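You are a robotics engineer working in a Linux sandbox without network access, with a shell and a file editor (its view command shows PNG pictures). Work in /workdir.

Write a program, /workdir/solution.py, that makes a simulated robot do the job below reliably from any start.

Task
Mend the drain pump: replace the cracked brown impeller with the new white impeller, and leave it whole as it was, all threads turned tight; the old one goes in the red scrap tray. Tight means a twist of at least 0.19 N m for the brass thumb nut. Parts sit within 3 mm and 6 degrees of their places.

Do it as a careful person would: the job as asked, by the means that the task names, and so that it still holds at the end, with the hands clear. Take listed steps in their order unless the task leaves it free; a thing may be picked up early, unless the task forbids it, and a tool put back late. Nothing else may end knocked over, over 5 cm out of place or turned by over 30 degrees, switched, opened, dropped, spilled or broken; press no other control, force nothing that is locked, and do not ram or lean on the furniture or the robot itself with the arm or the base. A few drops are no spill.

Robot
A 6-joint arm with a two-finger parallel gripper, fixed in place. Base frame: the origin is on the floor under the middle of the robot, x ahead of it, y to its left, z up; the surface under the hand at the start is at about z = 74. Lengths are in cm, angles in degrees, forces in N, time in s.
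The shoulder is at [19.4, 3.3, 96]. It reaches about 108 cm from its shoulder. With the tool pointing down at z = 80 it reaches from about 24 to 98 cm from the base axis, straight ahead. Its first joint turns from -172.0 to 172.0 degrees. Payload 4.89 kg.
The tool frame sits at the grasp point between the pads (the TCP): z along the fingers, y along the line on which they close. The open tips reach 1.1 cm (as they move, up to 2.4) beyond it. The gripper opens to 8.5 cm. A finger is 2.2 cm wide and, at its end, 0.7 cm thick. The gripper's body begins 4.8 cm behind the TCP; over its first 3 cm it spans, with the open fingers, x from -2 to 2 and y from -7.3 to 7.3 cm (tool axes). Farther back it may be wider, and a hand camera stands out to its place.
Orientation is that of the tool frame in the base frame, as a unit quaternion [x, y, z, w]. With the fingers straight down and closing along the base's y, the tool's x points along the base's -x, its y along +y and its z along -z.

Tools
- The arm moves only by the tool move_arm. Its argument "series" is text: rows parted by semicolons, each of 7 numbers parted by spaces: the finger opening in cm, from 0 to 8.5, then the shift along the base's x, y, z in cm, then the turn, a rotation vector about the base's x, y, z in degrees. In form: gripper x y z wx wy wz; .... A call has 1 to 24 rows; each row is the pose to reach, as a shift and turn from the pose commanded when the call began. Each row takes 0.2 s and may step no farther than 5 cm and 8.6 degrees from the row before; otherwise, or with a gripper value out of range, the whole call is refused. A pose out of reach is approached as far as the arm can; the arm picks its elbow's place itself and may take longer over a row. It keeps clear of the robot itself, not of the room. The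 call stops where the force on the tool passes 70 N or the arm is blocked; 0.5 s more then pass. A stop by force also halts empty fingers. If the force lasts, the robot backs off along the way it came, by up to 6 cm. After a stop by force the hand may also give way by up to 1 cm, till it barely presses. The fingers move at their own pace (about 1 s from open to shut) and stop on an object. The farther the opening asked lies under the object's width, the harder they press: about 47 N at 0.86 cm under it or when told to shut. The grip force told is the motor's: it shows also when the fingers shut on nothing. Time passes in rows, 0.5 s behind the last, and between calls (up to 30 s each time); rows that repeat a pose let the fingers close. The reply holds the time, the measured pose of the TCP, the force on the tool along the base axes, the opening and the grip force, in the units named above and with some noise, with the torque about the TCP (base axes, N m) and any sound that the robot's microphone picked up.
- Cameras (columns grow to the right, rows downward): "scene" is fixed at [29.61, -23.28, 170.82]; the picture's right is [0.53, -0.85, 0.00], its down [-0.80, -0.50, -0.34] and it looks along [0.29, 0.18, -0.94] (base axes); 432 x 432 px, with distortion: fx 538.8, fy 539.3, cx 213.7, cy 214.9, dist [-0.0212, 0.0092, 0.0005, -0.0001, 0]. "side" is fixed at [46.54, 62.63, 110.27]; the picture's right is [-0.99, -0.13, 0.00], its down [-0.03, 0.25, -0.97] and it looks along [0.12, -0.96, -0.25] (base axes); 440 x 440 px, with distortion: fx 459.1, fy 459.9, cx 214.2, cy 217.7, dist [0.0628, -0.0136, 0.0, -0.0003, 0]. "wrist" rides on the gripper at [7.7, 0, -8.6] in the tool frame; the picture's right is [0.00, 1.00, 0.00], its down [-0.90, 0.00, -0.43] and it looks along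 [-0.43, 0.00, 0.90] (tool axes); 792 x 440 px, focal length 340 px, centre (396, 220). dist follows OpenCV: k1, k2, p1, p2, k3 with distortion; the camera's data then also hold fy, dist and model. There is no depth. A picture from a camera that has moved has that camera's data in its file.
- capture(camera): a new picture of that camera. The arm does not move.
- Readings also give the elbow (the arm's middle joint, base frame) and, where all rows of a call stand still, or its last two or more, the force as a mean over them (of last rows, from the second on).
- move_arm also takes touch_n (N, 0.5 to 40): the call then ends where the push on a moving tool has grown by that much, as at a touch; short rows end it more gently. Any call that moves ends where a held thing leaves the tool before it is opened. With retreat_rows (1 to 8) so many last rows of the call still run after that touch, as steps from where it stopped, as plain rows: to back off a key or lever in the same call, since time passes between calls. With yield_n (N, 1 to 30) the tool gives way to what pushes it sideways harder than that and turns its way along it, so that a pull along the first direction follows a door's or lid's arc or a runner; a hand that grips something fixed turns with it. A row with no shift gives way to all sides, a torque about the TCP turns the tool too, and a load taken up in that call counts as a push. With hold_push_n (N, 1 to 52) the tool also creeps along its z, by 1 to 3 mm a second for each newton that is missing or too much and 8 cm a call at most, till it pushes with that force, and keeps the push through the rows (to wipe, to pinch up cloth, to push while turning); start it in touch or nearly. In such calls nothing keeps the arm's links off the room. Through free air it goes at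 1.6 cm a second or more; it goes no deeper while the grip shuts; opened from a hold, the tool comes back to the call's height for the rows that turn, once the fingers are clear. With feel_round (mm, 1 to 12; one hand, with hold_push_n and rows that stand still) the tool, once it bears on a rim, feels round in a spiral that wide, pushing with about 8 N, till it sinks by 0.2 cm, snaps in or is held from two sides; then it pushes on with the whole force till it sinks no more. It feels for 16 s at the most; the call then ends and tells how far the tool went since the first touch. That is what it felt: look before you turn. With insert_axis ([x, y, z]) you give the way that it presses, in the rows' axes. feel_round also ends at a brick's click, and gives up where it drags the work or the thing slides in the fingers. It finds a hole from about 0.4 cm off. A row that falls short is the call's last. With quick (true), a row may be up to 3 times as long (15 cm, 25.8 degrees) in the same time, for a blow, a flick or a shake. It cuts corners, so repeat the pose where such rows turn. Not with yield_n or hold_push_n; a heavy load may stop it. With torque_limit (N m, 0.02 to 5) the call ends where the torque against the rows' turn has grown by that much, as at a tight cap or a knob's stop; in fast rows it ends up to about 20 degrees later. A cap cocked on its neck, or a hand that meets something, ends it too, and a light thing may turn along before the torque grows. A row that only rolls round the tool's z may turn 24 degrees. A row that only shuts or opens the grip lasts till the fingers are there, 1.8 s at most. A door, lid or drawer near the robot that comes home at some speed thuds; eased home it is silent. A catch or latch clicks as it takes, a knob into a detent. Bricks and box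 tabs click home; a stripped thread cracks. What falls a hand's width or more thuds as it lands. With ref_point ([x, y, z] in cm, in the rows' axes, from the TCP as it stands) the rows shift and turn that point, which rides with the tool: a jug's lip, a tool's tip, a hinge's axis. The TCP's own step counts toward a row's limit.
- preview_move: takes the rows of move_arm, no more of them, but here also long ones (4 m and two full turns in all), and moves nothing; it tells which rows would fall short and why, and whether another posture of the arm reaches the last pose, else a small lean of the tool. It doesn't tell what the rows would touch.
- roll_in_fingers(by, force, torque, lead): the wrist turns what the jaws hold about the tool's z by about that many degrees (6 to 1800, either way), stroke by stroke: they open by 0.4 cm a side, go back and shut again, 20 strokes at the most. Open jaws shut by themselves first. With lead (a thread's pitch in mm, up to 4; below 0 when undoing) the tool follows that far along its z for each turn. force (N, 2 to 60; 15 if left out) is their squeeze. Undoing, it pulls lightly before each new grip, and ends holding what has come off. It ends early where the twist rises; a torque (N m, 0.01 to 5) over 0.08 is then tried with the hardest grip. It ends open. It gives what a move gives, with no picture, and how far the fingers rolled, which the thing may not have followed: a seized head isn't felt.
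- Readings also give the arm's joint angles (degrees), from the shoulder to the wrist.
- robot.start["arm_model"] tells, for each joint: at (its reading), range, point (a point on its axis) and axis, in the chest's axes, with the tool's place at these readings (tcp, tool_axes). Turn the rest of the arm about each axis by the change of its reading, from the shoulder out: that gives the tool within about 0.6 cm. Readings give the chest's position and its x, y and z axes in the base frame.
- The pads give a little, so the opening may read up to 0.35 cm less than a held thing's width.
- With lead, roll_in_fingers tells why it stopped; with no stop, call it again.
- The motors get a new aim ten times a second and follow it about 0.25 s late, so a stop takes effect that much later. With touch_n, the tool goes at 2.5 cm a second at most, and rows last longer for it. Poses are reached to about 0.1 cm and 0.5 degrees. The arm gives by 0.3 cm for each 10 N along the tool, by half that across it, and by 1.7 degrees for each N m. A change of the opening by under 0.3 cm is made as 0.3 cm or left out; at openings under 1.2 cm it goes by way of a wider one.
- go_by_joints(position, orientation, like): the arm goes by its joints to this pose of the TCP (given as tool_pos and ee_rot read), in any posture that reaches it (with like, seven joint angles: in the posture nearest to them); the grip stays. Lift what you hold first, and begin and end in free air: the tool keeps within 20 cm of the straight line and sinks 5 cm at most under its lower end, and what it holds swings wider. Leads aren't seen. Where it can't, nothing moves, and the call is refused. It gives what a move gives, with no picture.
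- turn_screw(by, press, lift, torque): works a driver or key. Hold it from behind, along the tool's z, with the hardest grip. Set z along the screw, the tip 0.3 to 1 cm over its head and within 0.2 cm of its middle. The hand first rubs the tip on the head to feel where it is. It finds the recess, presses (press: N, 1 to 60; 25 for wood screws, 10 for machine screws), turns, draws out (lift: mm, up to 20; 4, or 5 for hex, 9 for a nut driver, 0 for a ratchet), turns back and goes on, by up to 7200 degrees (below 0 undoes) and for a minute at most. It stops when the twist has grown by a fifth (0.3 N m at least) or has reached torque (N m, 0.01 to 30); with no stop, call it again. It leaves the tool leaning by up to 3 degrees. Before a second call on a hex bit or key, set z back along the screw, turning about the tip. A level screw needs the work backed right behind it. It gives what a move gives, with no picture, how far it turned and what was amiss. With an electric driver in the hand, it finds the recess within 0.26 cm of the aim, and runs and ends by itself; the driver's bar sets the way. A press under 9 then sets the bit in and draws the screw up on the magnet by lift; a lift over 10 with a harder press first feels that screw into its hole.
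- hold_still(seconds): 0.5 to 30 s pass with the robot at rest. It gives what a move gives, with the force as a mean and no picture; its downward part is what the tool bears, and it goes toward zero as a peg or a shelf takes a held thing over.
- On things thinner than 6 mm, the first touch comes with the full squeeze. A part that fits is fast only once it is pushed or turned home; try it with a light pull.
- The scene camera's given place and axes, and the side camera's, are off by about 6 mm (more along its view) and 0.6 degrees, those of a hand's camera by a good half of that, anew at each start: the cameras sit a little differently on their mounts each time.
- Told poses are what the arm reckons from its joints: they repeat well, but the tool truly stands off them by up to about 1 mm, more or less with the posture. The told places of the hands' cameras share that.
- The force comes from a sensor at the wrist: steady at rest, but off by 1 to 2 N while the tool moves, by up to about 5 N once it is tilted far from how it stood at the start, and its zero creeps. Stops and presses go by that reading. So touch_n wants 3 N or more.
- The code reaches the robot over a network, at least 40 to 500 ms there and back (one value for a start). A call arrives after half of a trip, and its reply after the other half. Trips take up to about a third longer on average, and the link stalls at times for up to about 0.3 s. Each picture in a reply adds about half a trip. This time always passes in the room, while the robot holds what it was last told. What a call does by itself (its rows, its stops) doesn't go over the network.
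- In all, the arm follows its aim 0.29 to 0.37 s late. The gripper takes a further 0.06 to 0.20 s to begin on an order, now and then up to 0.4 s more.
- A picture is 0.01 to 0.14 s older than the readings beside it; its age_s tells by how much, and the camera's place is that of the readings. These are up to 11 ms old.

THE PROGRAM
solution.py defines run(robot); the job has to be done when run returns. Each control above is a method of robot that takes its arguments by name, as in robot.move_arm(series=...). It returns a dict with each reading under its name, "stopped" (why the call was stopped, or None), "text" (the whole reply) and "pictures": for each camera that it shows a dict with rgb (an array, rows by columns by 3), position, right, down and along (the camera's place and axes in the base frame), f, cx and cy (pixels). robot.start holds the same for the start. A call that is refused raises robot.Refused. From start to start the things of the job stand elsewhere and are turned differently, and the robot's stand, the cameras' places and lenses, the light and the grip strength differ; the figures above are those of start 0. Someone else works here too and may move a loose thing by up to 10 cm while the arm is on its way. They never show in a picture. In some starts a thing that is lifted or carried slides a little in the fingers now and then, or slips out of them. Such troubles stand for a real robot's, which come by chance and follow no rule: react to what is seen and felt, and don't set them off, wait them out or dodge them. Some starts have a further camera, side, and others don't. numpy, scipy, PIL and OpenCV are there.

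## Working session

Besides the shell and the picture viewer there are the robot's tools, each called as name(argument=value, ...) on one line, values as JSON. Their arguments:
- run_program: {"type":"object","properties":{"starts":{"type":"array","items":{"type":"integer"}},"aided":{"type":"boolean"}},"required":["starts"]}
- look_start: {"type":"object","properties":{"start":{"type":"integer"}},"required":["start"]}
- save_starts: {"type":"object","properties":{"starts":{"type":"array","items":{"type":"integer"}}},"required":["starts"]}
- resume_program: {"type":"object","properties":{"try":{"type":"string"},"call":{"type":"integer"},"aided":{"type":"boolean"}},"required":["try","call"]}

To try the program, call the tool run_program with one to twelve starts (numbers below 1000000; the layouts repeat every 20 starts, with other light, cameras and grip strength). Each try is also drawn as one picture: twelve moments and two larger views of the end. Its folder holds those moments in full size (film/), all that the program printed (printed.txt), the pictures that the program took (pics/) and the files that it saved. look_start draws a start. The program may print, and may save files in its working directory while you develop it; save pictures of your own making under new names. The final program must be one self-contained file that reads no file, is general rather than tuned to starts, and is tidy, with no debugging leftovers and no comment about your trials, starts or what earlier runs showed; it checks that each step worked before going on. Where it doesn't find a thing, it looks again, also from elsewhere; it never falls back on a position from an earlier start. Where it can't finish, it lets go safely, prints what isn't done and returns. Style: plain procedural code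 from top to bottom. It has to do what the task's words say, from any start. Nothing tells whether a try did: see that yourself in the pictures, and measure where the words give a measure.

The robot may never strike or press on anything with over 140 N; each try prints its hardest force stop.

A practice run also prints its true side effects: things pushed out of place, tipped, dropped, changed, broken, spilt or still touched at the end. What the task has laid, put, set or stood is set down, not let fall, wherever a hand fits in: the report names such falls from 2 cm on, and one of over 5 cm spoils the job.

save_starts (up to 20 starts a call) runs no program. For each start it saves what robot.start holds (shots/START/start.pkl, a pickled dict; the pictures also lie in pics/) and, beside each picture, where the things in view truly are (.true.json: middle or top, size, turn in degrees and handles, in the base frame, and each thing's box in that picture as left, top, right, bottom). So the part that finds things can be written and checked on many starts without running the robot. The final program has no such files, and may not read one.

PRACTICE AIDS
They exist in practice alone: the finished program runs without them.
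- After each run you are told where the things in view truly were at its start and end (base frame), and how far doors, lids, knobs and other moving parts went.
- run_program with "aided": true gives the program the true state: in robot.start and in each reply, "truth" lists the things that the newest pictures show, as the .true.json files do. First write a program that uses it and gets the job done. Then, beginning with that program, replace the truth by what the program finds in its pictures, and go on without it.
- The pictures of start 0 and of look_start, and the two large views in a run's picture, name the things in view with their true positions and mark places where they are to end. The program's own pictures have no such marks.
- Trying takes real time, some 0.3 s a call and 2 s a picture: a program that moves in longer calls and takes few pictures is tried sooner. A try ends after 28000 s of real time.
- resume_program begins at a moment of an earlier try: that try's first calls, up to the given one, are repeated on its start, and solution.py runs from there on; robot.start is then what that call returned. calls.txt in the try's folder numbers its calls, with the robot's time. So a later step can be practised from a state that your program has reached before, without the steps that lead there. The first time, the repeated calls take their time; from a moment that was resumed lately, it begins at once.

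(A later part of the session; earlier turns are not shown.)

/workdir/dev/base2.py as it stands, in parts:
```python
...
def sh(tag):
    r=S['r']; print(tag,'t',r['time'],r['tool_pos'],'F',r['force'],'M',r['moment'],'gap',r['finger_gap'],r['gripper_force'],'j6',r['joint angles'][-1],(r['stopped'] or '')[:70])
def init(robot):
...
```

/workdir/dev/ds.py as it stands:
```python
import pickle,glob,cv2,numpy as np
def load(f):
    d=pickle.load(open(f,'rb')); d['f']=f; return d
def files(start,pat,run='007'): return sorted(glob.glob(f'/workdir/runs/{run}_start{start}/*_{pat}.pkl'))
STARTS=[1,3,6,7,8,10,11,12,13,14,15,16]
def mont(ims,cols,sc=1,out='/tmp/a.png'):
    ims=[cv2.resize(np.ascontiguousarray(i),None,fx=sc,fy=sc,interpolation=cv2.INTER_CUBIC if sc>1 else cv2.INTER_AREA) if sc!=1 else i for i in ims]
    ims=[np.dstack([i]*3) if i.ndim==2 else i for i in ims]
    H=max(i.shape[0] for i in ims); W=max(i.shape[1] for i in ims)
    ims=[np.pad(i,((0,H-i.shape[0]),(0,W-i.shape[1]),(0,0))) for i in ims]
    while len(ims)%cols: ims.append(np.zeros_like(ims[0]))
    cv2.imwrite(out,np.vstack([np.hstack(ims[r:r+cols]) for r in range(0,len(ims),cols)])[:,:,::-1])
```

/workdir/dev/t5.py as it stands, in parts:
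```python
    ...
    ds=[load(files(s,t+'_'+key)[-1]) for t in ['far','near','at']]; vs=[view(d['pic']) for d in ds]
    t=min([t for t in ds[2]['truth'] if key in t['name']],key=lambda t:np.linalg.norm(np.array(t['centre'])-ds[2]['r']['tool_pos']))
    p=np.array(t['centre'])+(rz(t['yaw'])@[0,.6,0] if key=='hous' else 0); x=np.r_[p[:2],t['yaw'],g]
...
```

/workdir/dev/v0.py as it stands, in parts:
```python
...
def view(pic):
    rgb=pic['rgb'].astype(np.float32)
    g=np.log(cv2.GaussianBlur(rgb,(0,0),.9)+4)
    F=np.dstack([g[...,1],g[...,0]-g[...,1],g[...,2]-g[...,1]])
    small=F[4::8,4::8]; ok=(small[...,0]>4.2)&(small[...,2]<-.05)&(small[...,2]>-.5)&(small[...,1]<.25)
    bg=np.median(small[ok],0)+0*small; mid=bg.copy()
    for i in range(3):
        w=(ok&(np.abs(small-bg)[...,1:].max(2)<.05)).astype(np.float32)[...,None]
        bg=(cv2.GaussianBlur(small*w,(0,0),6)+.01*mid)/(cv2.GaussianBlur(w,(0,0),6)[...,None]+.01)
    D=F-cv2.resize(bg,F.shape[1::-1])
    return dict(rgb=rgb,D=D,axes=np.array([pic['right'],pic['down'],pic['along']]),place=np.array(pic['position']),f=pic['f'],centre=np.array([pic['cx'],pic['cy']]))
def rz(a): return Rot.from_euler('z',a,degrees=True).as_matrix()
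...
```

View /tmp/a.png

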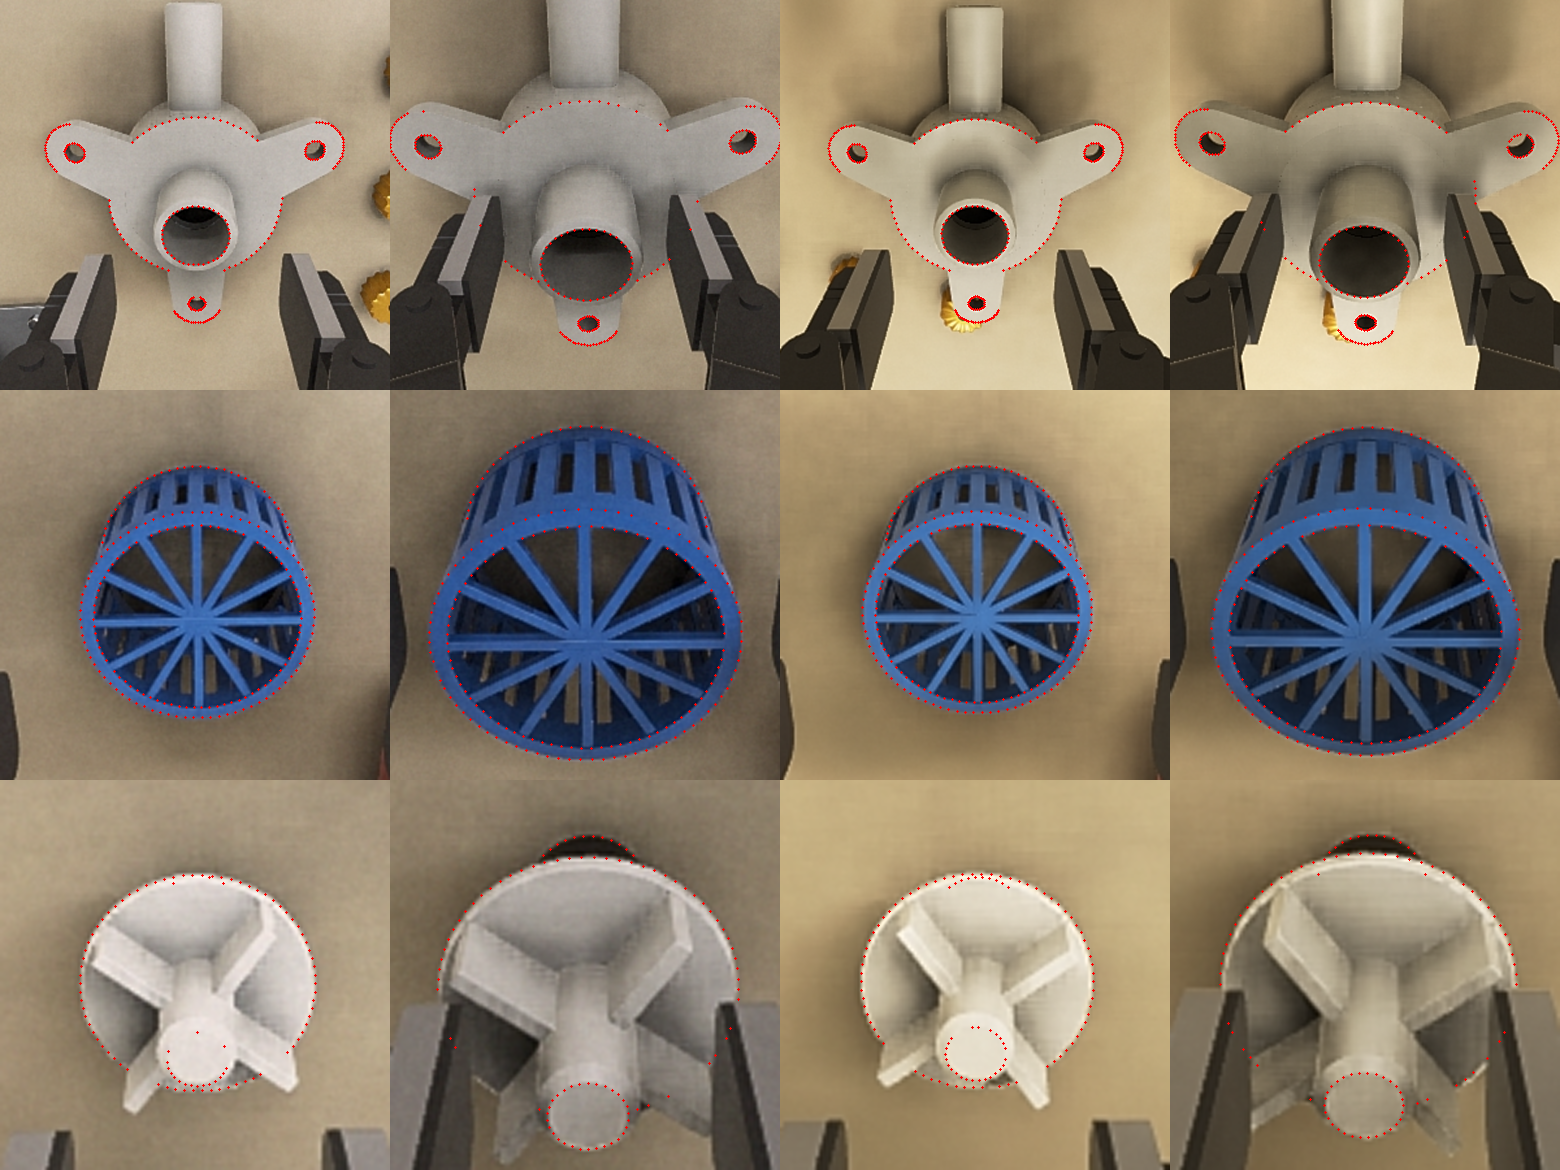

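```bash
cd /workdir/dev; cat > p1_model.py <<'E'
"""Replace the impeller of the drain pump. Lengths are in cm, angles in degrees.

A pose is a pair (place of the middle of a part's underside, 3 x 3 rotation).
A heading is the level direction that points from the wrist camera to the fingers.
"""
from itertools import permutations

import cv2
import numpy as np
from scipy.optimize import least_squares
from scipy.spatial.transform import Rotation as Rot

# ---------------------------------------------------------------- shapes

UP = np.array([0.0, 0.0, 1.0])
DECK = 6.0  # the pump's deck over the table; the next four count from the deck
BORE_FLOOR, EAR_TOP, NUT_TOP, SPOUT_TOP = -3.2, 4.0, 5.6, 6.8
STUDS = np.array([[0, 5.11, 0], [-4.63, -2.155, 0], [4.63, -2.155, 0]])
PITCH = 0.1


def ring(radius, z, count, at=(0, 0), facing=0, half=180, sign=0):
    """Points of a round edge. Rows hold place, outward normal, tangent and
    contrast (1: brighter outside, -1: darker outside, 0: either)."""
    a = np.radians(facing + half * ((2 * np.arange(count) + 1) / count - 1))
    c, s, one = np.cos(a), np.sin(a), np.ones(count)
    return np.column_stack([at[0] + radius * c, at[1] + radius * s, z * one,
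                            c, s, 0 * one, -s, c, 0 * one, sign * one])


def rod(start, end, radius, colour):
    """A solid cylinder, with points on both of its rims."""
    start, end = np.array(start, float), np.array(end, float)
    length = np.linalg.norm(end - start)
    axis = (end - start) / length
    rim = Rot.align_vectors([axis], [UP])[0].apply(ring(radius, 0, 20)[:, :3])
    return dict(start=start, axis=axis, length=length, radius=radius, colour=colour,
                rims=np.vstack([start + rim, end + rim]))


def post(low, high, radius, colour, at=(0, 0)):
    return rod([at[0], at[1], low], [at[0], at[1], high], radius, colour)


def impeller(colour):
    return dict(
        colour=colour, height=6.1, radius=2.0, round=True,
        solids=[post(0, 3.3, 0.9, 'dark'), post(3.3, 3.55, 2.0, colour),
                post(3.55, 5.0, 1.4, colour), post(5.0, 6.1, 0.6, colour)],
        edges=np.vstack([ring(2.03, 3.42, 80), ring(0.48, 6.08, 24), ring(0.92, 0, 60, sign=1)]),
        rests=[(72, 0)], waist=(3.5, 4.0), width=1.2, open=3.0, shut=0.0, grip=7.52)


# rests: (tilt, roll) in which a fallen part may lie; waist: (height, width) by which it is
# then taken; width, open, shut, grip: the usual hold from above, with the TCP's height.
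NUT = dict(
    colour='brass', height=1.6, radius=1.3, round=True,
    solids=[post(0, 1.6, 1.25, 'brass')], edges=ring(0.31, 1.6, 40, sign=1),
    rests=[(90, 0)], waist=(0.8, 2.5), width=2.5, open=4.5, shut=1.6, grip=2.65)
STRAINER = dict(
    colour='blue', height=3.4, radius=2.65, round=True,
    solids=[post(0, 3.4, 2.6, 'blue')],
    edges=np.vstack([ring(2.63, 3.45, 80), ring(2.33, 3.45, 80), ring(2.61, 0, 80)]),
    rests=[(90, 0)], waist=(1.7, 5.25), width=5.25, open=6.8, shut=5.0, grip=3.9)
HOUSING = dict(
    colour='grey', height=SPOUT_TOP, radius=7.0, round=False,
    solids=[post(0, EAR_TOP, 3.45, 'grey'), post(EAR_TOP, SPOUT_TOP, 1.45, 'grey'),
            rod([0, -3, 2], [0, -7.3, 2], 1.1, 'grey')]
    + [post(3.4, EAR_TOP, 1.1, 'grey', stud * share) for stud in STUDS for share in (0.75, 1)],
    edges=np.vstack([ring(1.175, SPOUT_TOP, 40, sign=1), ring(3.5, EAR_TOP, 50)]
                    + [ring(0.37, EAR_TOP, 24, stud, sign=1) for stud in STUDS]
                    + [ring(1.11, EAR_TOP, 24, stud, facing, 70)
                       for stud, facing in zip(STUDS, (90, 205, -25))]),
    rests=[(tilt, roll) for tilt in (84, 130) for roll in (-32, 90, 212)],
    waist=(5.6, 3.0), width=3.0, open=5.0, shut=1.5, grip=6.8)
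CLOSED_PUMP = dict(
    solids=HOUSING['solids'] + [post(3.3, NUT_TOP, 1.4, 'brass', stud) for stud in STUDS],
    edges=np.vstack([ring(1.175, 6.82, 40, sign=1), ring(1.45, 6.73, 40),
                     ring(6.37, -0.05, 120, sign=1)]
                    + [ring(0.305, NUT_TOP, 24, stud, sign=1) for stud in STUDS]))

S = {}  # what is known at present


def wrap(angle):
    return (angle + 180) % 360 - 180


def turned(yaw, tilt=0, roll=0):
    return Rot.from_euler('ZYZ', [yaw, tilt, roll], degrees=True).as_matrix()


def direction(vector):
    return np.degrees(np.arctan2(vector[1], vector[0]))


def tilt_of(pose):
    return np.degrees(np.arccos(np.clip(pose[1][2, 2], -1, 1)))


def placed(points, pose):
    return np.asarray(points, float) @ pose[1].T + pose[0]


def apart(a, b):
    return float(np.hypot(a[0] - b[0], a[1] - b[1]))


def resting(part, level, x, y, yaw, tilt=0, roll=0):
    """The pose of a part that rests on a level with its middle over x, y."""
    axes = turned(yaw, tilt, roll)
    lowest = min((solid['rims'] @ axes[2]).min() for solid in part['solids'])
    middle = axes[:, 2] * part['height'] / 2
    return np.array([x - middle[0], y - middle[1], level - lowest]), axes


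E
cat > p2_vision.py <<'E'
# ---------------------------------------------------------------- seeing

def eye(view, mount=None):
    """Axes and place of a view's camera, corrected for how it sits on its mount."""
    mount = S['mount'] if mount is None else mount
    twist = cv2.Rodrigues(np.radians(mount[3:]))[0]
    return twist @ view['axes'], view['place'] + mount[:3] @ view['axes']


def project(view, points, mount=None):
    axes, place = eye(view, mount)
    q = (np.asarray(points, float) - place) @ axes.T
    return q[..., :2] / np.maximum(q[..., 2:], 0.5) * view['f'] + view['centre']


def on_level(view, pixels, z):
    axes, place = eye(view)
    flat = (np.asarray(pixels, float) - view['centre']) / view['f']
    rays = flat @ axes[:2] + axes[2]
    return place + rays * (z - place[2]) / np.minimum(rays[..., 2:], -0.05)


def sample(image, pixels):
    pixels = pixels.astype(np.float32)
    return cv2.remap(image, pixels[..., 0], pixels[..., 1], cv2.INTER_LINEAR)


def outlines(mask):
    return cv2.findContours(mask.astype(np.uint8), cv2.RETR_EXTERNAL, cv2.CHAIN_APPROX_NONE)[0]


def fill_hull(image, pixels, value):
    hull = cv2.convexHull(np.round(np.clip(pixels, -3000, 3000) * 16).astype(np.int32))
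    cv2.fillConvexPoly(image, hull, value, cv2.LINE_8, 4)


def filled(mask):
    """The mask with each of its patches made convex."""
    out = np.zeros(mask.shape, np.uint8)
    for outline in outlines(cv2.morphologyEx(mask.astype(np.uint8), cv2.MORPH_CLOSE, None)):
        fill_hull(out, outline, 1)
    return out


def colours(rgb):
    """Masks of the colours that matter, judged against the table around each pixel."""
    logs = np.log(cv2.GaussianBlur(rgb, (0, 0), 0.9) + 4)
    tone = np.dstack([logs[..., 1], logs[..., 0] - logs[..., 1], logs[..., 2] - logs[..., 1]])
    coarse = tone[4::8, 4::8]
    beige = (coarse[..., 0] > 4.2) & (coarse[..., 1] < 0.3) & (abs(coarse[..., 2] + 0.3) < 0.25)
    usual = np.median(coarse[beige] if beige.any() else coarse.reshape(-1, 3), axis=0)
    table = np.zeros_like(coarse) + usual
    for _ in range(3):
        like = (beige & (abs(coarse - table)[..., 1:].max(axis=2) < 0.05)).astype(np.float32)
        weight = cv2.GaussianBlur(like, (0, 0), 6)[..., None]
        table = (cv2.GaussianBlur(coarse * like[..., None], (0, 0), 6) + 0.01 * usual) / (weight + 0.01)
    light, red, blue = cv2.split(tone - cv2.resize(table, tone.shape[1::-1]))
    cool = blue - 0.6 * red
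    brass = (blue < -0.3) & (blue < -2.0 * red)
    grey = (cool > 0.08) & (cool < 0.5)
    return dict(brass=filled(brass), blue=filled(cool > 0.55), grey=grey,
                white=grey & (light > -0.6), dark=light < -0.9, red=(red > 0.55) & (blue > -0.25),
                brown=(red > 0.15) & (red < 0.55) & (blue < -0.06) & ~brass,
                table=(cool < 0.08) & (cool > -0.16) & (light > -0.9))


def finger_reach(gap):
    """How far the finger tips stand out beyond the TCP."""
    return 2.37 - 1.27 * (gap / 8.5) ** 2.6


def make_view(picture, reading=None):
    """A picture made ready for measuring; with a reading, the fingers are masked out."""
    rgb = picture['rgb'].astype(np.float32)
    view = dict(axes=np.array([picture['right'], picture['down'], picture['along']]),
                place=np.array(picture['position']), f=picture['f'],
                centre=np.array([picture['cx'], picture['cy']]),
                smooth=cv2.GaussianBlur(rgb, (0, 0), 0.6), clear=np.ones(rgb.shape[:2], np.uint8))
    if reading:
        half, tip = reading['finger_gap'] / 2, finger_reach(reading['finger_gap'])
        tool = np.array(reading['tool_pos']), Rot.from_quat(reading['ee_rot']).as_matrix()
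        finger = np.array([[x * wide, y, z] for x in (-1, 1) for wide, y, z in (
            (1.2, half, tip), (1.2, half + 1, tip), (1.2, half, -4.8), (2.0, half + 3.4, -3.5))])
        for side in (1, -1):
            fill_hull(view['clear'], project(view, placed(finger * [1, side, 1], tool)), 0)
    for name, mask in colours(rgb).items():
        view[name] = mask.astype(np.float32) * view['clear']
    return view


def overlap(view, part, pose):
    """How well the part's silhouette covers its colour in the picture, from 0 to 1."""
    place = eye(view)[1]
    rims = placed([solid['rims'] for solid in part['solids']], pose)
    pixels = project(view, rims)
    band = int(min(view['f'] / np.linalg.norm(pose[0] - place), 30)) + 1
    low = np.floor(pixels.min(axis=(0, 1))).astype(int) - band
    high = np.ceil(pixels.max(axis=(0, 1))).astype(int) + band
    size = np.array(view['clear'].shape[::-1])
    if (low < -2 * band).any() or (high > size + 2 * band).any():
        return 0.0
    low, high = np.maximum(low, 0), np.minimum(high, size)
    crop = np.s_[low[1]:high[1], low[0]:high[0]]
    labels = np.zeros((high - low)[::-1], np.uint8)
    names = sorted({solid['colour'] for solid in part['solids']})
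    for k in np.argsort(-np.linalg.norm(rims.mean(axis=1) - place, axis=1)):
        fill_hull(labels, pixels[k] - low, 1 + names.index(part['solids'][k]['colour']))
    inside = labels > 0
    around = (cv2.dilate(labels, np.ones((2 * band + 1,) * 2, np.uint8)) > 0) & ~inside
    matched = sum(view[name][crop][labels == k + 1].sum() for k, name in enumerate(names))
    area = inside.sum() - 0.6 * (view['clear'][crop][inside] == 0).sum()
    spill = sum(view[name][crop][around].sum() for name in names)
    return float(matched / (area + spill + 1))


def climb(score, start, steps, halvings):
    """Pattern search for the highest score; entries with a step of zero stay."""
    best, steps = np.array(start, float), np.array(steps, float)
    top = score(best)
    for _ in range(halvings):
        for _ in range(8):
            before = top
            for move in np.vstack([np.diag(steps), -np.diag(steps)]):
                if move.any() and (value := score(best + move)) > top:
                    best, top = best + move, value
            if top == before:
                break
        steps /= 2
    return top, best


def match(view, part, spot, level):
    """The resting pose near a spot that explains the picture best, and its overlap."""
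    def score(x):
        return overlap(view, part, resting(part, level, *x))

    def best_of(starts, keep, steps):
        starts = sorted(starts, key=score, reverse=True)[:keep]
        return max((climb(score, start, steps, 4) for start in starts), key=lambda fit: fit[0])

    x, y = spot[:2]
    yaws = [0] if part['round'] else range(0, 360, 15)
    top, best = best_of([(x, y, yaw, 0, 0) for yaw in yaws], 3,
                        [0.6, 0.6, 0 if part['round'] else 8, 0, 0])
    if 0.3 < top < 0.88:
        other, lying = best_of([(x, y, yaw, *rest) for yaw in range(0, 360, 30)
                                for rest in part['rests']], 4, [0.6, 0.6, 15, 0, 0])
        if other > top + 0.04:
            top, best = other, lying
    return top, resting(part, level, *best)


def spots_of(view, part, level, middle, span):
    """Places around a middle where a patch of the part's colour and size shows."""
    ticks = np.arange(-span, span + 0.01, 0.25)
    x, y = np.meshgrid(middle[0] + ticks, middle[1] + ticks)
    grid = np.dstack([x, y, np.full_like(x, level + 0.55 * part['height'])])
    flat = sample(view[part['colour']], project(view, grid))
    size = 4 * min(part['radius'], 4.5)
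    lump = cv2.GaussianBlur(flat, (0, 0), 0.55 * size) - cv2.GaussianBlur(flat, (0, 0), 1.4 * size)
    peaks = (lump > 0.22) & (lump == cv2.dilate(lump, np.ones((11, 11), np.uint8)))
    return grid[peaks][np.argsort(-lump[peaks])][:8]


def edge_hits(view, part, pose, reach):
    """The picture's edges within reach (pixels) of the part's visible edge points.
    Returns these points, where they were found, the normals and how many were sought."""
    edges = part['edges']
    rays = (eye(view)[1] - pose[0]) @ pose[1] - edges[:, :3]
    rays /= np.linalg.norm(rays, axis=1, keepdims=True)
    probes = edges[:, :3] + np.linspace(0.15, 8, 60)[:, None, None] * rays
    seen = np.ones(len(edges), bool)
    for solid in part['solids']:
        along = (probes - solid['start']) @ solid['axis']
        across = ((probes - solid['start']) ** 2).sum(axis=2) - along ** 2
        seen &= ~((along > 0.03) & (along < solid['length'] - 0.03)
                  & (across < (solid['radius'] - 0.03) ** 2)).any(axis=0)
    pixels = project(view, placed(edges[:, :3], pose))
    seen &= sample(cv2.erode(view['clear'], np.ones((5, 5), np.uint8)), pixels[None])[0] > 0
    edges, pixels = edges[seen], pixels[seen]
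    if not len(edges):
        return edges[:, :3], pixels, pixels, 1
    outward, tangent = (project(view, placed(edges[:, :3] + 0.01 * edges[:, k:k + 3], pose)) - pixels
                        for k in (3, 6))
    normals = tangent[:, ::-1] * [1, -1] / np.linalg.norm(tangent, axis=1, keepdims=True)
    normals *= np.sign((outward * normals).sum(axis=1, keepdims=True))
    steps = np.arange(-reach - 0.75, reach + 0.8, 0.25)
    profile = sample(view['smooth'], pixels[:, None] + steps[:, None] * normals[:, None])
    change, steps = profile[:, 6:] - profile[:, :-6], steps[3:-3]
    light = change.mean(axis=2)
    strength = np.hypot(np.where(light * edges[:, 9:] < 0, 0, light),
                        np.linalg.norm(change - light[..., None], axis=2))
    peak = (strength * (1 - 0.4 * (steps / reach) ** 2)).argmax(axis=1)
    top = strength[np.arange(len(peak)), peak]
    weights = np.maximum(strength - 0.7 * top[:, None], 0) * (abs(steps - steps[peak, None]) < 1.3)
    found = pixels + (weights @ steps / (weights.sum(axis=1) + 1e-9))[:, None] * normals
    good = (top > 5) & (peak > 0) & (peak < len(steps) - 1)
    return edges[good, :3], found[good], normals[good], len(edges)


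def fit_edges(view, part, pose, tilting=False):
    """Refine a nearly upright pose at its known height. Also returns the share of edges that fit."""
    slack = np.array([1, 1, 1e-3 if part['round'] else 10] + [1.0 if tilting else 1e-3] * 2)
    pivot = pose[1][:, 2] * part['height'] / 2

    def moved(x):
        x = x * slack
        twist = cv2.Rodrigues(np.radians([x[3], x[4], x[2]]))[0]
        return pose[0] + [x[0], x[1], 0] + pivot - twist @ pivot, twist @ pose[1]

    def misses(x):
        return ((project(view, placed(points, moved(x))) - found) * normals).sum(axis=1)

    x = np.zeros(5)
    for reach in (4, 3, 2, 1.5):
        points, found, normals, sought = edge_hits(view, part, moved(x), reach)
        if len(points) < 12:
            return pose, 0.0
        x = least_squares(lambda x: np.r_[misses(x), 0.15 * x], x, loss='cauchy', f_scale=reach / 4).x
    return moved(x), float((abs(misses(x)) < 0.7).sum() / sought)


def brass_patches(view):
    """Pixel middles of the brass patches that are about as large as a nut on the pump."""
    patches = []
    for outline in outlines(view['brass']):
        if len(outline) > 12:
            flat = on_level(view, outline[:, 0], S['table'] + DECK + EAR_TOP)[:, :2]
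            if 2.5 < cv2.contourArea(flat.astype(np.float32)) < 13:
                moments = cv2.moments(outline)
                patches.append(np.array([moments['m10'], moments['m01']]) / moments['m00'])
    return np.array(patches).reshape(-1, 2)


def pump_guesses(view):
    """Pump poses that put the studs on three brass patches, best first."""
    nuts = on_level(view, brass_patches(view), S['table'] + DECK + EAR_TOP + 0.8) @ [1, 1j, 0]
    studs = STUDS @ [1, 1j, 0]
    shape = studs - studs.mean()
    guesses = []
    for three in map(np.array, permutations(nuts, 3)):
        similar = np.vdot(shape, three - three.mean()) / np.vdot(shape, shape)
        miss = abs(three - three.mean() - similar * shape).max() + 2 * abs(abs(similar) - 1)
        if miss < 0.8:
            middle = three.mean() - similar * studs.mean()
            guesses.append((miss, [middle.real, middle.imag, np.angle(similar, deg=True)]))
    return [guess for _, guess in sorted(guesses)]


def calibrate(views, guess):
    """Fit the wrist camera's mount and the pump's pose to several views of the closed pump.
    Returns the share of the pump's edges that fit."""
    def pump(x):
        return np.array([x[6], x[7], S['table'] + DECK]), turned(x[8])

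    def misses(x):
        return np.concatenate([((project(view, placed(points, pump(x)), x[:6]) - found) * normals).sum(axis=1)
                               for view, points, found, normals, _ in hits])

    def solve(x, scale):
        return least_squares(lambda x: np.r_[misses(x), 0.3 * x[:6]], x, loss='cauchy', f_scale=scale).x

    x = np.r_[S['mount'], guess]
    hits = []
    for view in views:
        patches = brass_patches(view)
        for nut in STUDS + (EAR_TOP + 0.8) * UP:
            gaps = np.linalg.norm(patches - project(view, placed(nut, pump(x))), axis=1)
            if (gaps < 50).any():
                hits.append((view, [nut, nut], patches[gaps.argmin()], np.eye(2), 2))
    if len(hits) < 2 * len(views):
        return 0.0
    x = solve(solve(x, 20), 2)
    for reach in (3, 2, 1.5, 1.5):
        S['mount'] = x[:6]
        hits = [(view, *edge_hits(view, CLOSED_PUMP, pump(x), reach)) for view in views]
        x = solve(x, 0.4)
    S['mount'], S['pump'] = x[:6], pump(x)
    return float((abs(misses(x)) < 0.7).sum() / sum(hit[-1] for hit in hits))


E
cat > mk.sh <<'E'
cd /workdir/dev; cat p1_model.py p2_vision.py > vis.py
E
sh mk.sh; cat > t6.py <<'E'
from ds import *
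from vis import *
import pickle,time
np.set_printoptions(precision=2,suppress=True,linewidth=200)
CAL=pickle.load(open('cal.pkl','rb'))
S['table']=74
for s in range(20):
    S['mount']=np.zeros(6)
    st=pickle.load(open(f'/workdir/shots/{s}/start.pkl','rb'))
    import json
    T=json.load(open(f'/workdir/shots/{s}/pics/000_scene.true.json'))
    T=T if isinstance(T,list) else T.get('things',T)
    c=[t['centre'] for t in T if 'strai' in t['name'] or 'hous' in t['name']]
    v=make_view(st['pictures']['scene']); g=pump_guesses(v)
    print(s,len(brass_patches(v)),c[:1],[np.round(x).tolist() for x in g[:4]])
for s in STARTS:
    S['mount']=np.zeros(6); t=time.time()
    ds=[load(f) for f in files(s,'c0')[:1]+files(s,'cal')]; vs=[make_view(d['pic'],d['r']) for d in ds]
    g=pump_guesses(vs[0]); q=calibrate(vs,g[0])
    print(s,len(g),np.array(g[0])-CAL[s][6:],'%.2f'%q,np.r_[S['mount'],S['pump'][0][:2],direction(S['pump'][1][:,0])]-CAL[s],'%.1f'%(time.time()-t))
ims=[]
for t in ['c0','at_white','grip_white','grip_nut','grip_hous','grip_strai']:
    d=load(files(16,t)[0]); v=make_view(d['pic'],d['r']); im=d['pic']['rgb'].copy()
    cv2.drawContours(im,cv2.findContours(v['clear'],cv2.RETR_LIST,1)[0],-1,(255,0,0),1); ims.append(im)
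mont(ims,2)
E
python t6.py
```

```text
0 5 [[55.5, -25.0, 81.7]] [[55.0, -24.0, -90.0], [55.0, -24.0, 31.0], [55.0, -23.0, 150.0]]
1 5 [[64.0, 21.6, 81.7]] [[63.0, 22.0, -45.0], [63.0, 23.0, -165.0], [63.0, 22.0, 75.0]]
2 4 [[64.0, 21.6, 81.7]] [[64.0, 23.0, -45.0], [64.0, 23.0, 75.0], [64.0, 23.0, -165.0]]
3 3 [[30.0, 55.5, 81.7]] [[30.0, 55.0, 0.0], [30.0, 55.0, 120.0], [30.0, 55.0, -120.0]]
4 5 [[74.6, 25.1, 81.7]] [[76.0, 26.0, -44.0], [76.0, 26.0, 76.0], [76.0, 26.0, -164.0]]
5 4 [[55.5, -20.0, 81.7]] [[56.0, -18.0, -90.0], [56.0, -18.0, 31.0], [56.0, -18.0, 150.0]]
6 5 [[64.0, 21.6, 81.7]] [[63.0, 22.0, -45.0], [63.0, 23.0, -165.0], [64.0, 22.0, 75.0]]
7 4 [[60.1, 31.8, 83.4]] [[60.0, 33.0, -45.0], [61.0, 34.0, -165.0], [61.0, 34.0, 75.0]]
8 5 [[60.5, 25.1, 81.7]] [[61.0, 25.0, -45.0], [61.0, 25.0, -165.0], [62.0, 25.0, 75.0]]
9 4 [[67.5, 18.0, 81.7]] [[67.0, 18.0, -45.0], [68.0, 18.0, 75.0], [68.0, 19.0, -165.0]]
10 5 [[60.5, 32.2, 81.7]] [[61.0, 33.0, -44.0], [61.0, 33.0, 76.0], [61.0, 34.0, -165.0]]
11 4 [[67.5, 32.2, 81.7]] [[68.0, 32.0, -44.0], [68.0, 33.0, 76.0], [68.0, 33.0, -164.0]]
12 5 [[55.5, -25.0, 81.7]] [[56.0, -25.0, -90.0], [57.0, -25.0, 30.0], [57.0, -24.0, 150.0]]
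13 4 [[74.2, 24.7, 83.4]] [[75.0, 26.0, -45.0], [75.0, 26.0, -165.0], [75.0, 26.0, 75.0]]
14 5 [[71.1, 14.5, 81.7]] [[72.0, 14.0, -46.0], [72.0, 15.0, -166.0], [72.0, 15.0, 74.0]]
15 3 [[35.0, 55.5, 81.7]] [[35.0, 54.0, -0.0], [35.0, 55.0, 120.0], [35.0, 55.0, -120.0]]
16 4 [[74.6, 18.0, 81.7]] [[73.0, 18.0, -45.0], [74.0, 19.0, -165.0], [74.0, 19.0, 75.0]]
17 4 [[71.1, 21.6, 81.7]] [[71.0, 22.0, -44.0], [72.0, 22.0, 76.0], [71.0, 22.0, -164.0]]
18 4 [[71.1, 28.6, 81.7]] [[71.0, 27.0, -45.0], [71.0, 28.0, -165.0], [72.0, 27.0, 75.0]]
19 4 [[30.0, 54.9, 83.4]] [[31.0, 56.0, 0.0], [31.0, 56.0, 120.0], [31.0, 56.0, -120.0]]
1 3 [ 0.05 -0.25  0.1 ] 0.98 [-0.   -0.    0.    0.01 -0.   -0.   -0.   -0.   -0.  ] 0.4
3 3 [-0.15  0.1  -0.14] 0.97 [-0.    0.    0.   -0.01  0.   -0.01  0.   -0.   -0.01] 0.4
6 3 [ 0.16 -0.06 -0.25] 0.97 [ 0.    0.   -0.02  0.01  0.    0.01  0.   -0.    0.01] 0.3
7 3 [-0.04 -0.18 -0.12] 0.97 [ 0.    0.    0.01 -0.01  0.   -0.01 -0.   -0.   -0.01] 0.3
8 3 [-0.14 -0.25 -0.59] 0.96 [ 0.   -0.    0.03 -0.    0.   -0.01 -0.    0.    0.  ] 0.3
10 3 [ 0.73 -0.14 -0.54] 0.93 [-0.   -0.01 -0.02  0.06 -0.01  0.01 -0.   -0.    0.01] 0.3
11 3 [-0.25 -0.28  0.13] 0.95 [-0.   -0.01  0.06 -0.01 -0.01 -0.03 -0.    0.   -0.03] 0.3
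12 3 [-0.02 -0.14 -0.27] 0.96 [ 0.    0.01 -0.01 -0.02  0.    0.   -0.   -0.   -0.  ] 0.3
13 3 [ 0.25 -0.5  -0.08] 0.95 [-0.   -0.02  0.04  0.02 -0.   -0.01 -0.   -0.   -0.  ] 0.3
14 3 [-0.19 -0.54 -0.88] 0.97 [-0.    0.01 -0.02 -0.02  0.   -0.    0.   -0.   -0.  ] 0.3
15 3 [ 0.31  0.49 -0.23] 0.97 [ 0.    0.01 -0.06 -0.01  0.01  0.    0.    0.    0.  ] 0.3
16 3 [ 0.32 -0.23 -0.33] 0.95 [ 0.   -0.   -0.09  0.06  0.    0.03  0.   -0.    0.02] 0.3
```

View /tmp/a.png

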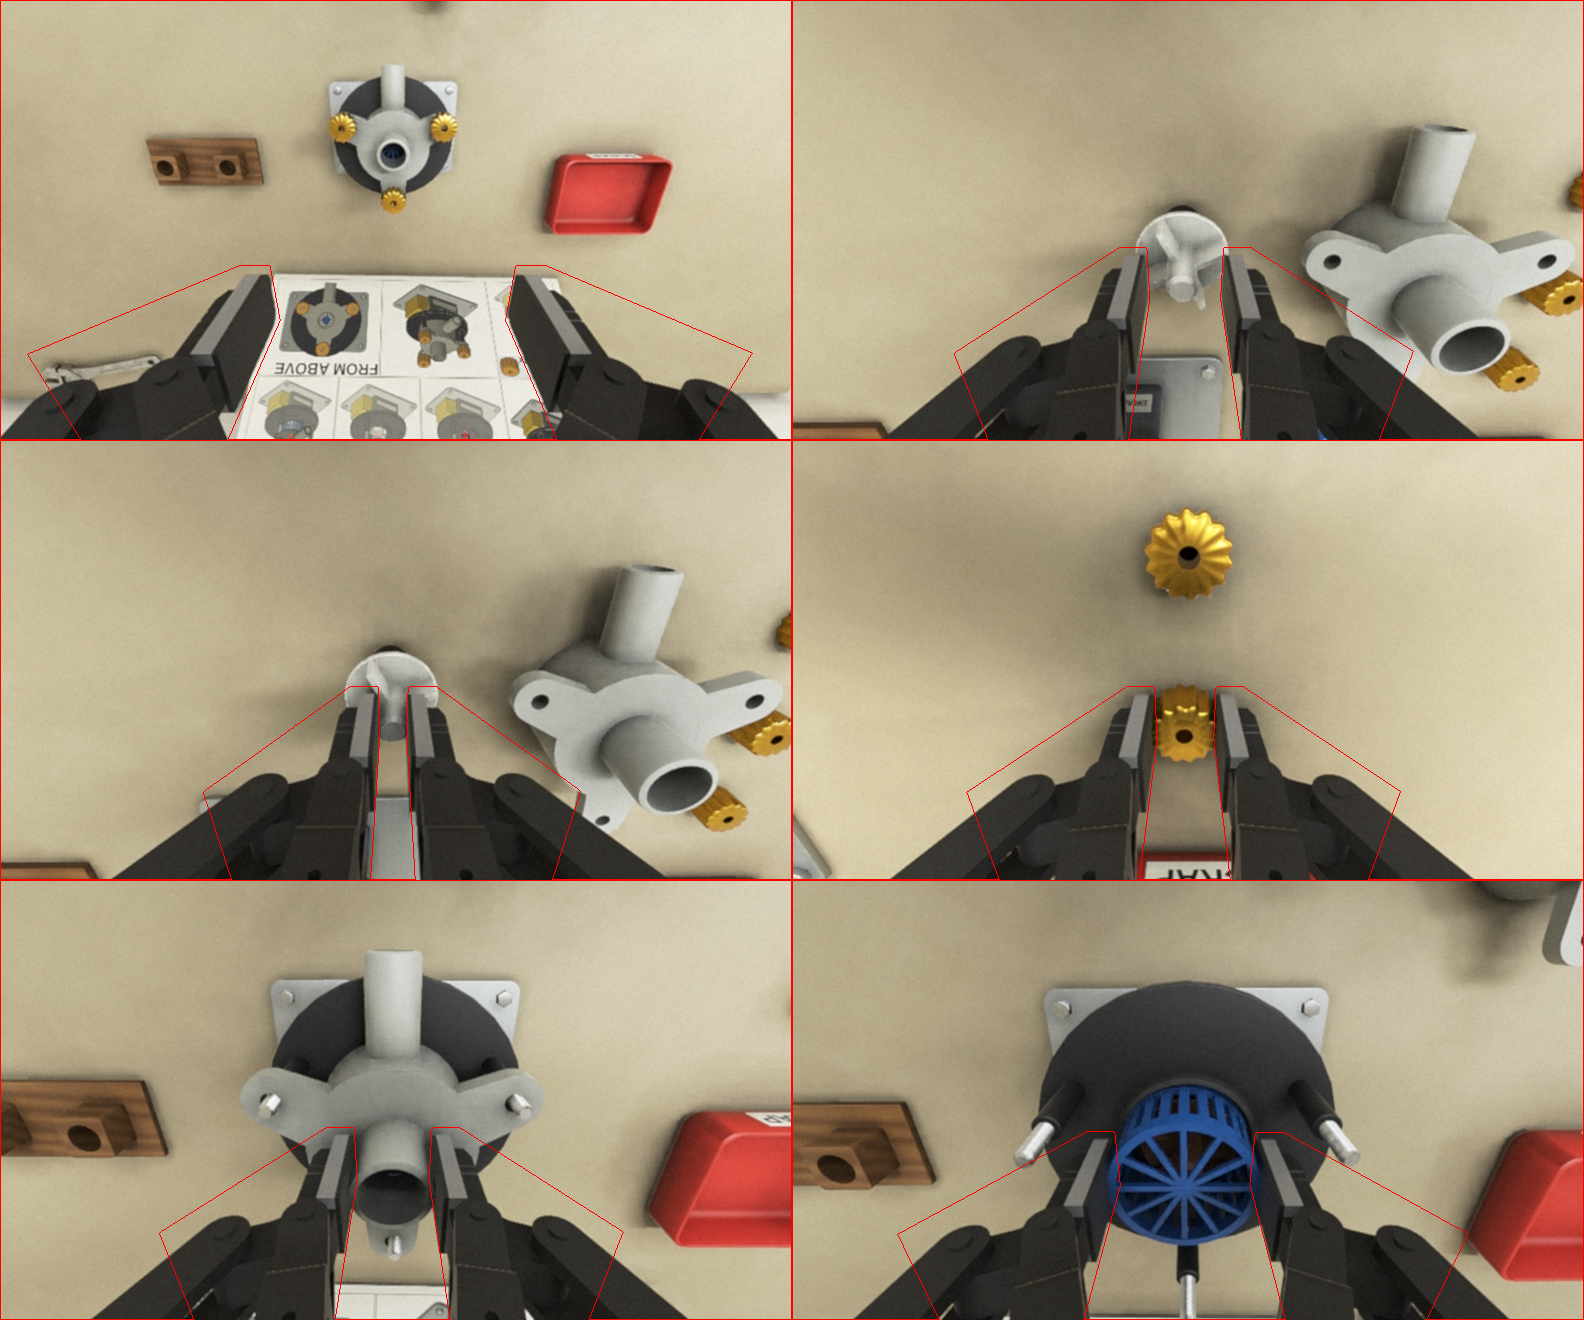

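```bash
cd /workdir/dev; python - <<'E'
s=open('p2_vision.py').read()
s=s.replace("(1.2, half, tip), (1.2, half + 1, tip), (1.2, half, -4.8), (2.0, half + 3.4, -3.5))])","(1.15, half, tip), (1.15, half + 0.9, tip), (1.2, half, -6), (1.5, half + 3.2, -4.5))])")
open('p2_vision.py','w').write(s)
E
sh mk.sh; cat > t7.py <<'E'
from ds import *
from vis import *
import pickle,time,os
np.set_printoptions(precision=2,suppress=True,linewidth=200)
S['table']=74
K={'nut':NUT,'hous':HOUSING,'strai':STRAINER,'white':impeller('white'),'crack':impeller('brown')}
CAL={}
for s in STARTS:
    S['mount']=np.zeros(6)
    ds=[load(f) for f in files(s,'c0')[:1]+files(s,'cal')]; vs=[make_view(d['pic'],d['r']) for d in ds]
    calibrate(vs,pump_guesses(vs[0])[0]); CAL[s]=S['mount'],S['pump']
pickle.dump(CAL,open('cal2.pkl','wb'))
def base(t,key):
    p=np.array(t['centre'])+(turned(t['yaw'])@[0,.6,0] if key=='hous' else 0); p[2]=t['foot_top_z'][0]; return p
res={k:[[],[],0] for k in K}; t0=time.time(); n=0
for s in STARTS[::2]:
    S['mount']=CAL[s][0]
    for f in files(s,'c0')[:1]+files(s,'cal')+files(s,'far_*')+files(s,'empty')+files(s,'left_*')+files(s,'lost')[::2]:
        d=load(f); v=make_view(d['pic'],d['r']); n+=1
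        for key,part in K.items():
            T=[t for t in d['truth'] if key in t['name']]
            for sp in spots_of(v,part,74,d['r']['tool_pos'],35):
                q,pose=match(v,part,sp,74)
                t=min(T,key=lambda t:apart(base(t,key),pose[0])) if T else None
                if t and apart(base(t,key),pose[0])<2 and base(t,key)[2]<74.6: res[key][0].append((q,apart(base(t,key),pose[0]),tilt_of(pose),abs(wrap(direction(pose[1][:,0])-t['yaw'])) if key=='hous' else 0,s,os.path.basename(f)))
                else: res[key][1].append((round(q,2),round(tilt_of(pose)),s,os.path.basename(f)[:-4],((pose[0]-CAL[s][1][0])@CAL[s][1][1])[:2].round().tolist()))
print((time.time()-t0)/n,'s per picture')
for k,(tp,fp,_) in res.items():
    if tp:
        A=np.array([t[:4] for t in tp]); print(k,len(tp),'score',np.percentile(A[:,0],[0,5,25,50,100]),'err',np.percentile(A[:,1],[50,90,100]),'tilted',(A[:,2]>5).sum(),'yaw',np.percentile(A[:,3],[50,90,100]))
        print('  worst',[(round(t[0],2),round(t[1],2),round(t[2]),t[4],t[5][:-4]) for t in sorted(tp)[:6]])
    print('  false',len(fp),sorted(fp)[::-1][:8])
E
time python t7.py
```

```text
0.926344403737708 s per picture
nut 216 score [0.   0.33 0.85 0.87 0.96] err [0.14 1.18 1.94] tilted 56 yaw [0. 0. 0.]
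  worst [(0.0, 0.57, 0, 13, '054_far_white'), (0.0, 0.65, 0, 11, '044_far_crack'), (0.0, 0.79, 0, 13, '062_left_white'), (0.0, 1.23, 0, 1, '080_left_hous'), (0.0, 1.3, 0, 15, '071_left_strai'), (0.0, 1.32, 0, 15, '062_left_white')]
  false 352 [(0.88, 90, 15, '081_far_nut', [12.0, 25.0]), (0.88, 0, 6, '006_cal', [-2.0, 39.0]), (0.84, 0, 11, '054_far_white', [-11.0, 24.0]), (0.83, 90, 8, '007_cal', [-5.0, 35.0]), (0.83, 0, 15, '013_left_nut', [11.0, 26.0]), (0.82, 90, 15, '080_left_hous', [6.0, 24.0]), (0.82, 90, 1, '053_empty', [-4.0, 28.0]), (0.79, 90, 6, '054_far_white', [16.0, 31.0])]
hous 19 score [0.67 0.85 0.9  0.9  0.93] err [0.07 0.17 1.76] tilted 1 yaw [ 0.    0.2  58.19]
  worst [(0.67, 1.76, 130, 13, '054_far_white'), (0.87, 0.16, 0, 6, '084_lost'), (0.88, 0.19, 0, 15, '054_far_white'), (0.9, 0.03, 0, 6, '086_far_hous'), (0.9, 0.03, 0, 11, '034_left_hous'), (0.9, 0.07, 0, 11, '072_far_hous')]
  false 566 [(0.83, 0, 15, '062_left_white', [1.0, 22.0]), (0.82, 0, 13, '062_left_white', [-28.0, 24.0]), (0.81, 84, 8, '099_far_nut', [-7.0, -7.0]), (0.8, 0, 11, '003_cal', [13.0, 30.0]), (0.8, 0, 8, '062_left_white', [2.0, 22.0]), (0.79, 130, 1, '052_left_crack', [5.0, 32.0]), (0.79, 84, 15, '052_left_crack', [4.0, 23.0]), (0.79, 0, 13, '082_left_hous', [-5.0, 24.0])]
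strai 41 score [0.   0.88 0.97 0.97 0.99] err [0.12 0.25 1.88] tilted 0 yaw [0. 0. 0.]
  worst [(0.0, 1.01, 0, 6, '054_far_white'), (0.0, 1.88, 0, 1, '054_far_white'), (0.88, 0.16, 0, 8, '054_far_white'), (0.96, 0.21, 0, 13, '044_far_crack'), (0.97, 0.08, 0, 1, '044_far_crack'), (0.97, 0.34, 0, 13, '054_far_white')]
  false 37 [(0.79, 90, 15, '072_far_hous', [7.0, 4.0]), (0.79, 90, 15, '034_left_hous', [7.0, 3.0]), (0.76, 90, 6, '072_far_hous', [7.0, 4.0]), (0.74, 90, 6, '086_far_hous', [5.0, 2.0]), (0.72, 90, 6, '077_lost', [2.0, 2.0]), (0.71, 90, 6, '034_left_hous', [7.0, 3.0]), (0.71, 0, 6, '086_far_hous', [4.0, 4.0]), (0.71, 0, 6, '077_lost', [5.0, 5.0])]
white 48 score [0.   0.   0.83 0.88 0.95] err [0.09 0.25 1.68] tilted 0 yaw [0. 0. 0.]
  worst [(0.0, 0.63, 0, 6, '034_left_hous'), (0.0, 0.85, 0, 8, '043_left_strai'), (0.0, 0.86, 0, 13, '034_left_hous'), (0.0, 1.68, 0, 1, '013_left_nut'), (0.63, 0.09, 0, 13, '004_cal'), (0.69, 0.33, 0, 8, '034_left_hous')]
  false 1135 [(0.74, 72, 11, '035_far_strai', [-16.0, 35.0]), (0.74, 72, 1, '043_left_strai', [13.0, 16.0]), (0.73, 72, 15, '071_left_strai', [27.0, 19.0]), (0.71, 72, 13, '082_left_hous', [-31.0, 24.0]), (0.71, 72, 13, '006_cal', [-29.0, 24.0]), (0.71, 72, 11, '081_far_nut', [-20.0, 25.0]), (0.71, 72, 11, '013_left_nut', [-19.0, 25.0]), (0.7, 72, 13, '003_cal', [-30.0, 24.0])]
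crack 54 score [0.   0.   0.41 0.48 0.64] err [0.71 1.01 1.4 ] tilted 0 yaw [0. 0. 0.]
  worst [(0.0, 0.96, 0, 6, '113_far_nut'), (0.0, 1.02, 0, 15, '099_far_nut'), (0.0, 1.05, 0, 1, '099_far_nut'), (0.0, 1.12, 0, 8, '099_far_nut'), (0.0, 1.4, 0, 11, '099_far_nut'), (0.39, 0.88, 0, 13, '083_far_nut')]
  false 269 [(0.73, 72, 6, '034_left_hous', [21.0, 4.0]), (0.7, 72, 8, '005_cal', [30.0, 4.0]), (0.69, 72, 15, '005_cal', [30.0, 4.0]), (0.69, 72, 13, '005_cal', [30.0, 4.0]), (0.69, 72, 6, '072_far_hous', [20.0, 4.0]), (0.68, 72, 15, '072_far_hous', [19.0, 5.0]), (0.68, 72, 15, '034_left_hous', [19.0, 5.0]), (0.68, 72, 13, '034_left_hous', [21.0, 4.0])]
real	2m30.914s
user	2m33.712s
sys	0m0.425s
```

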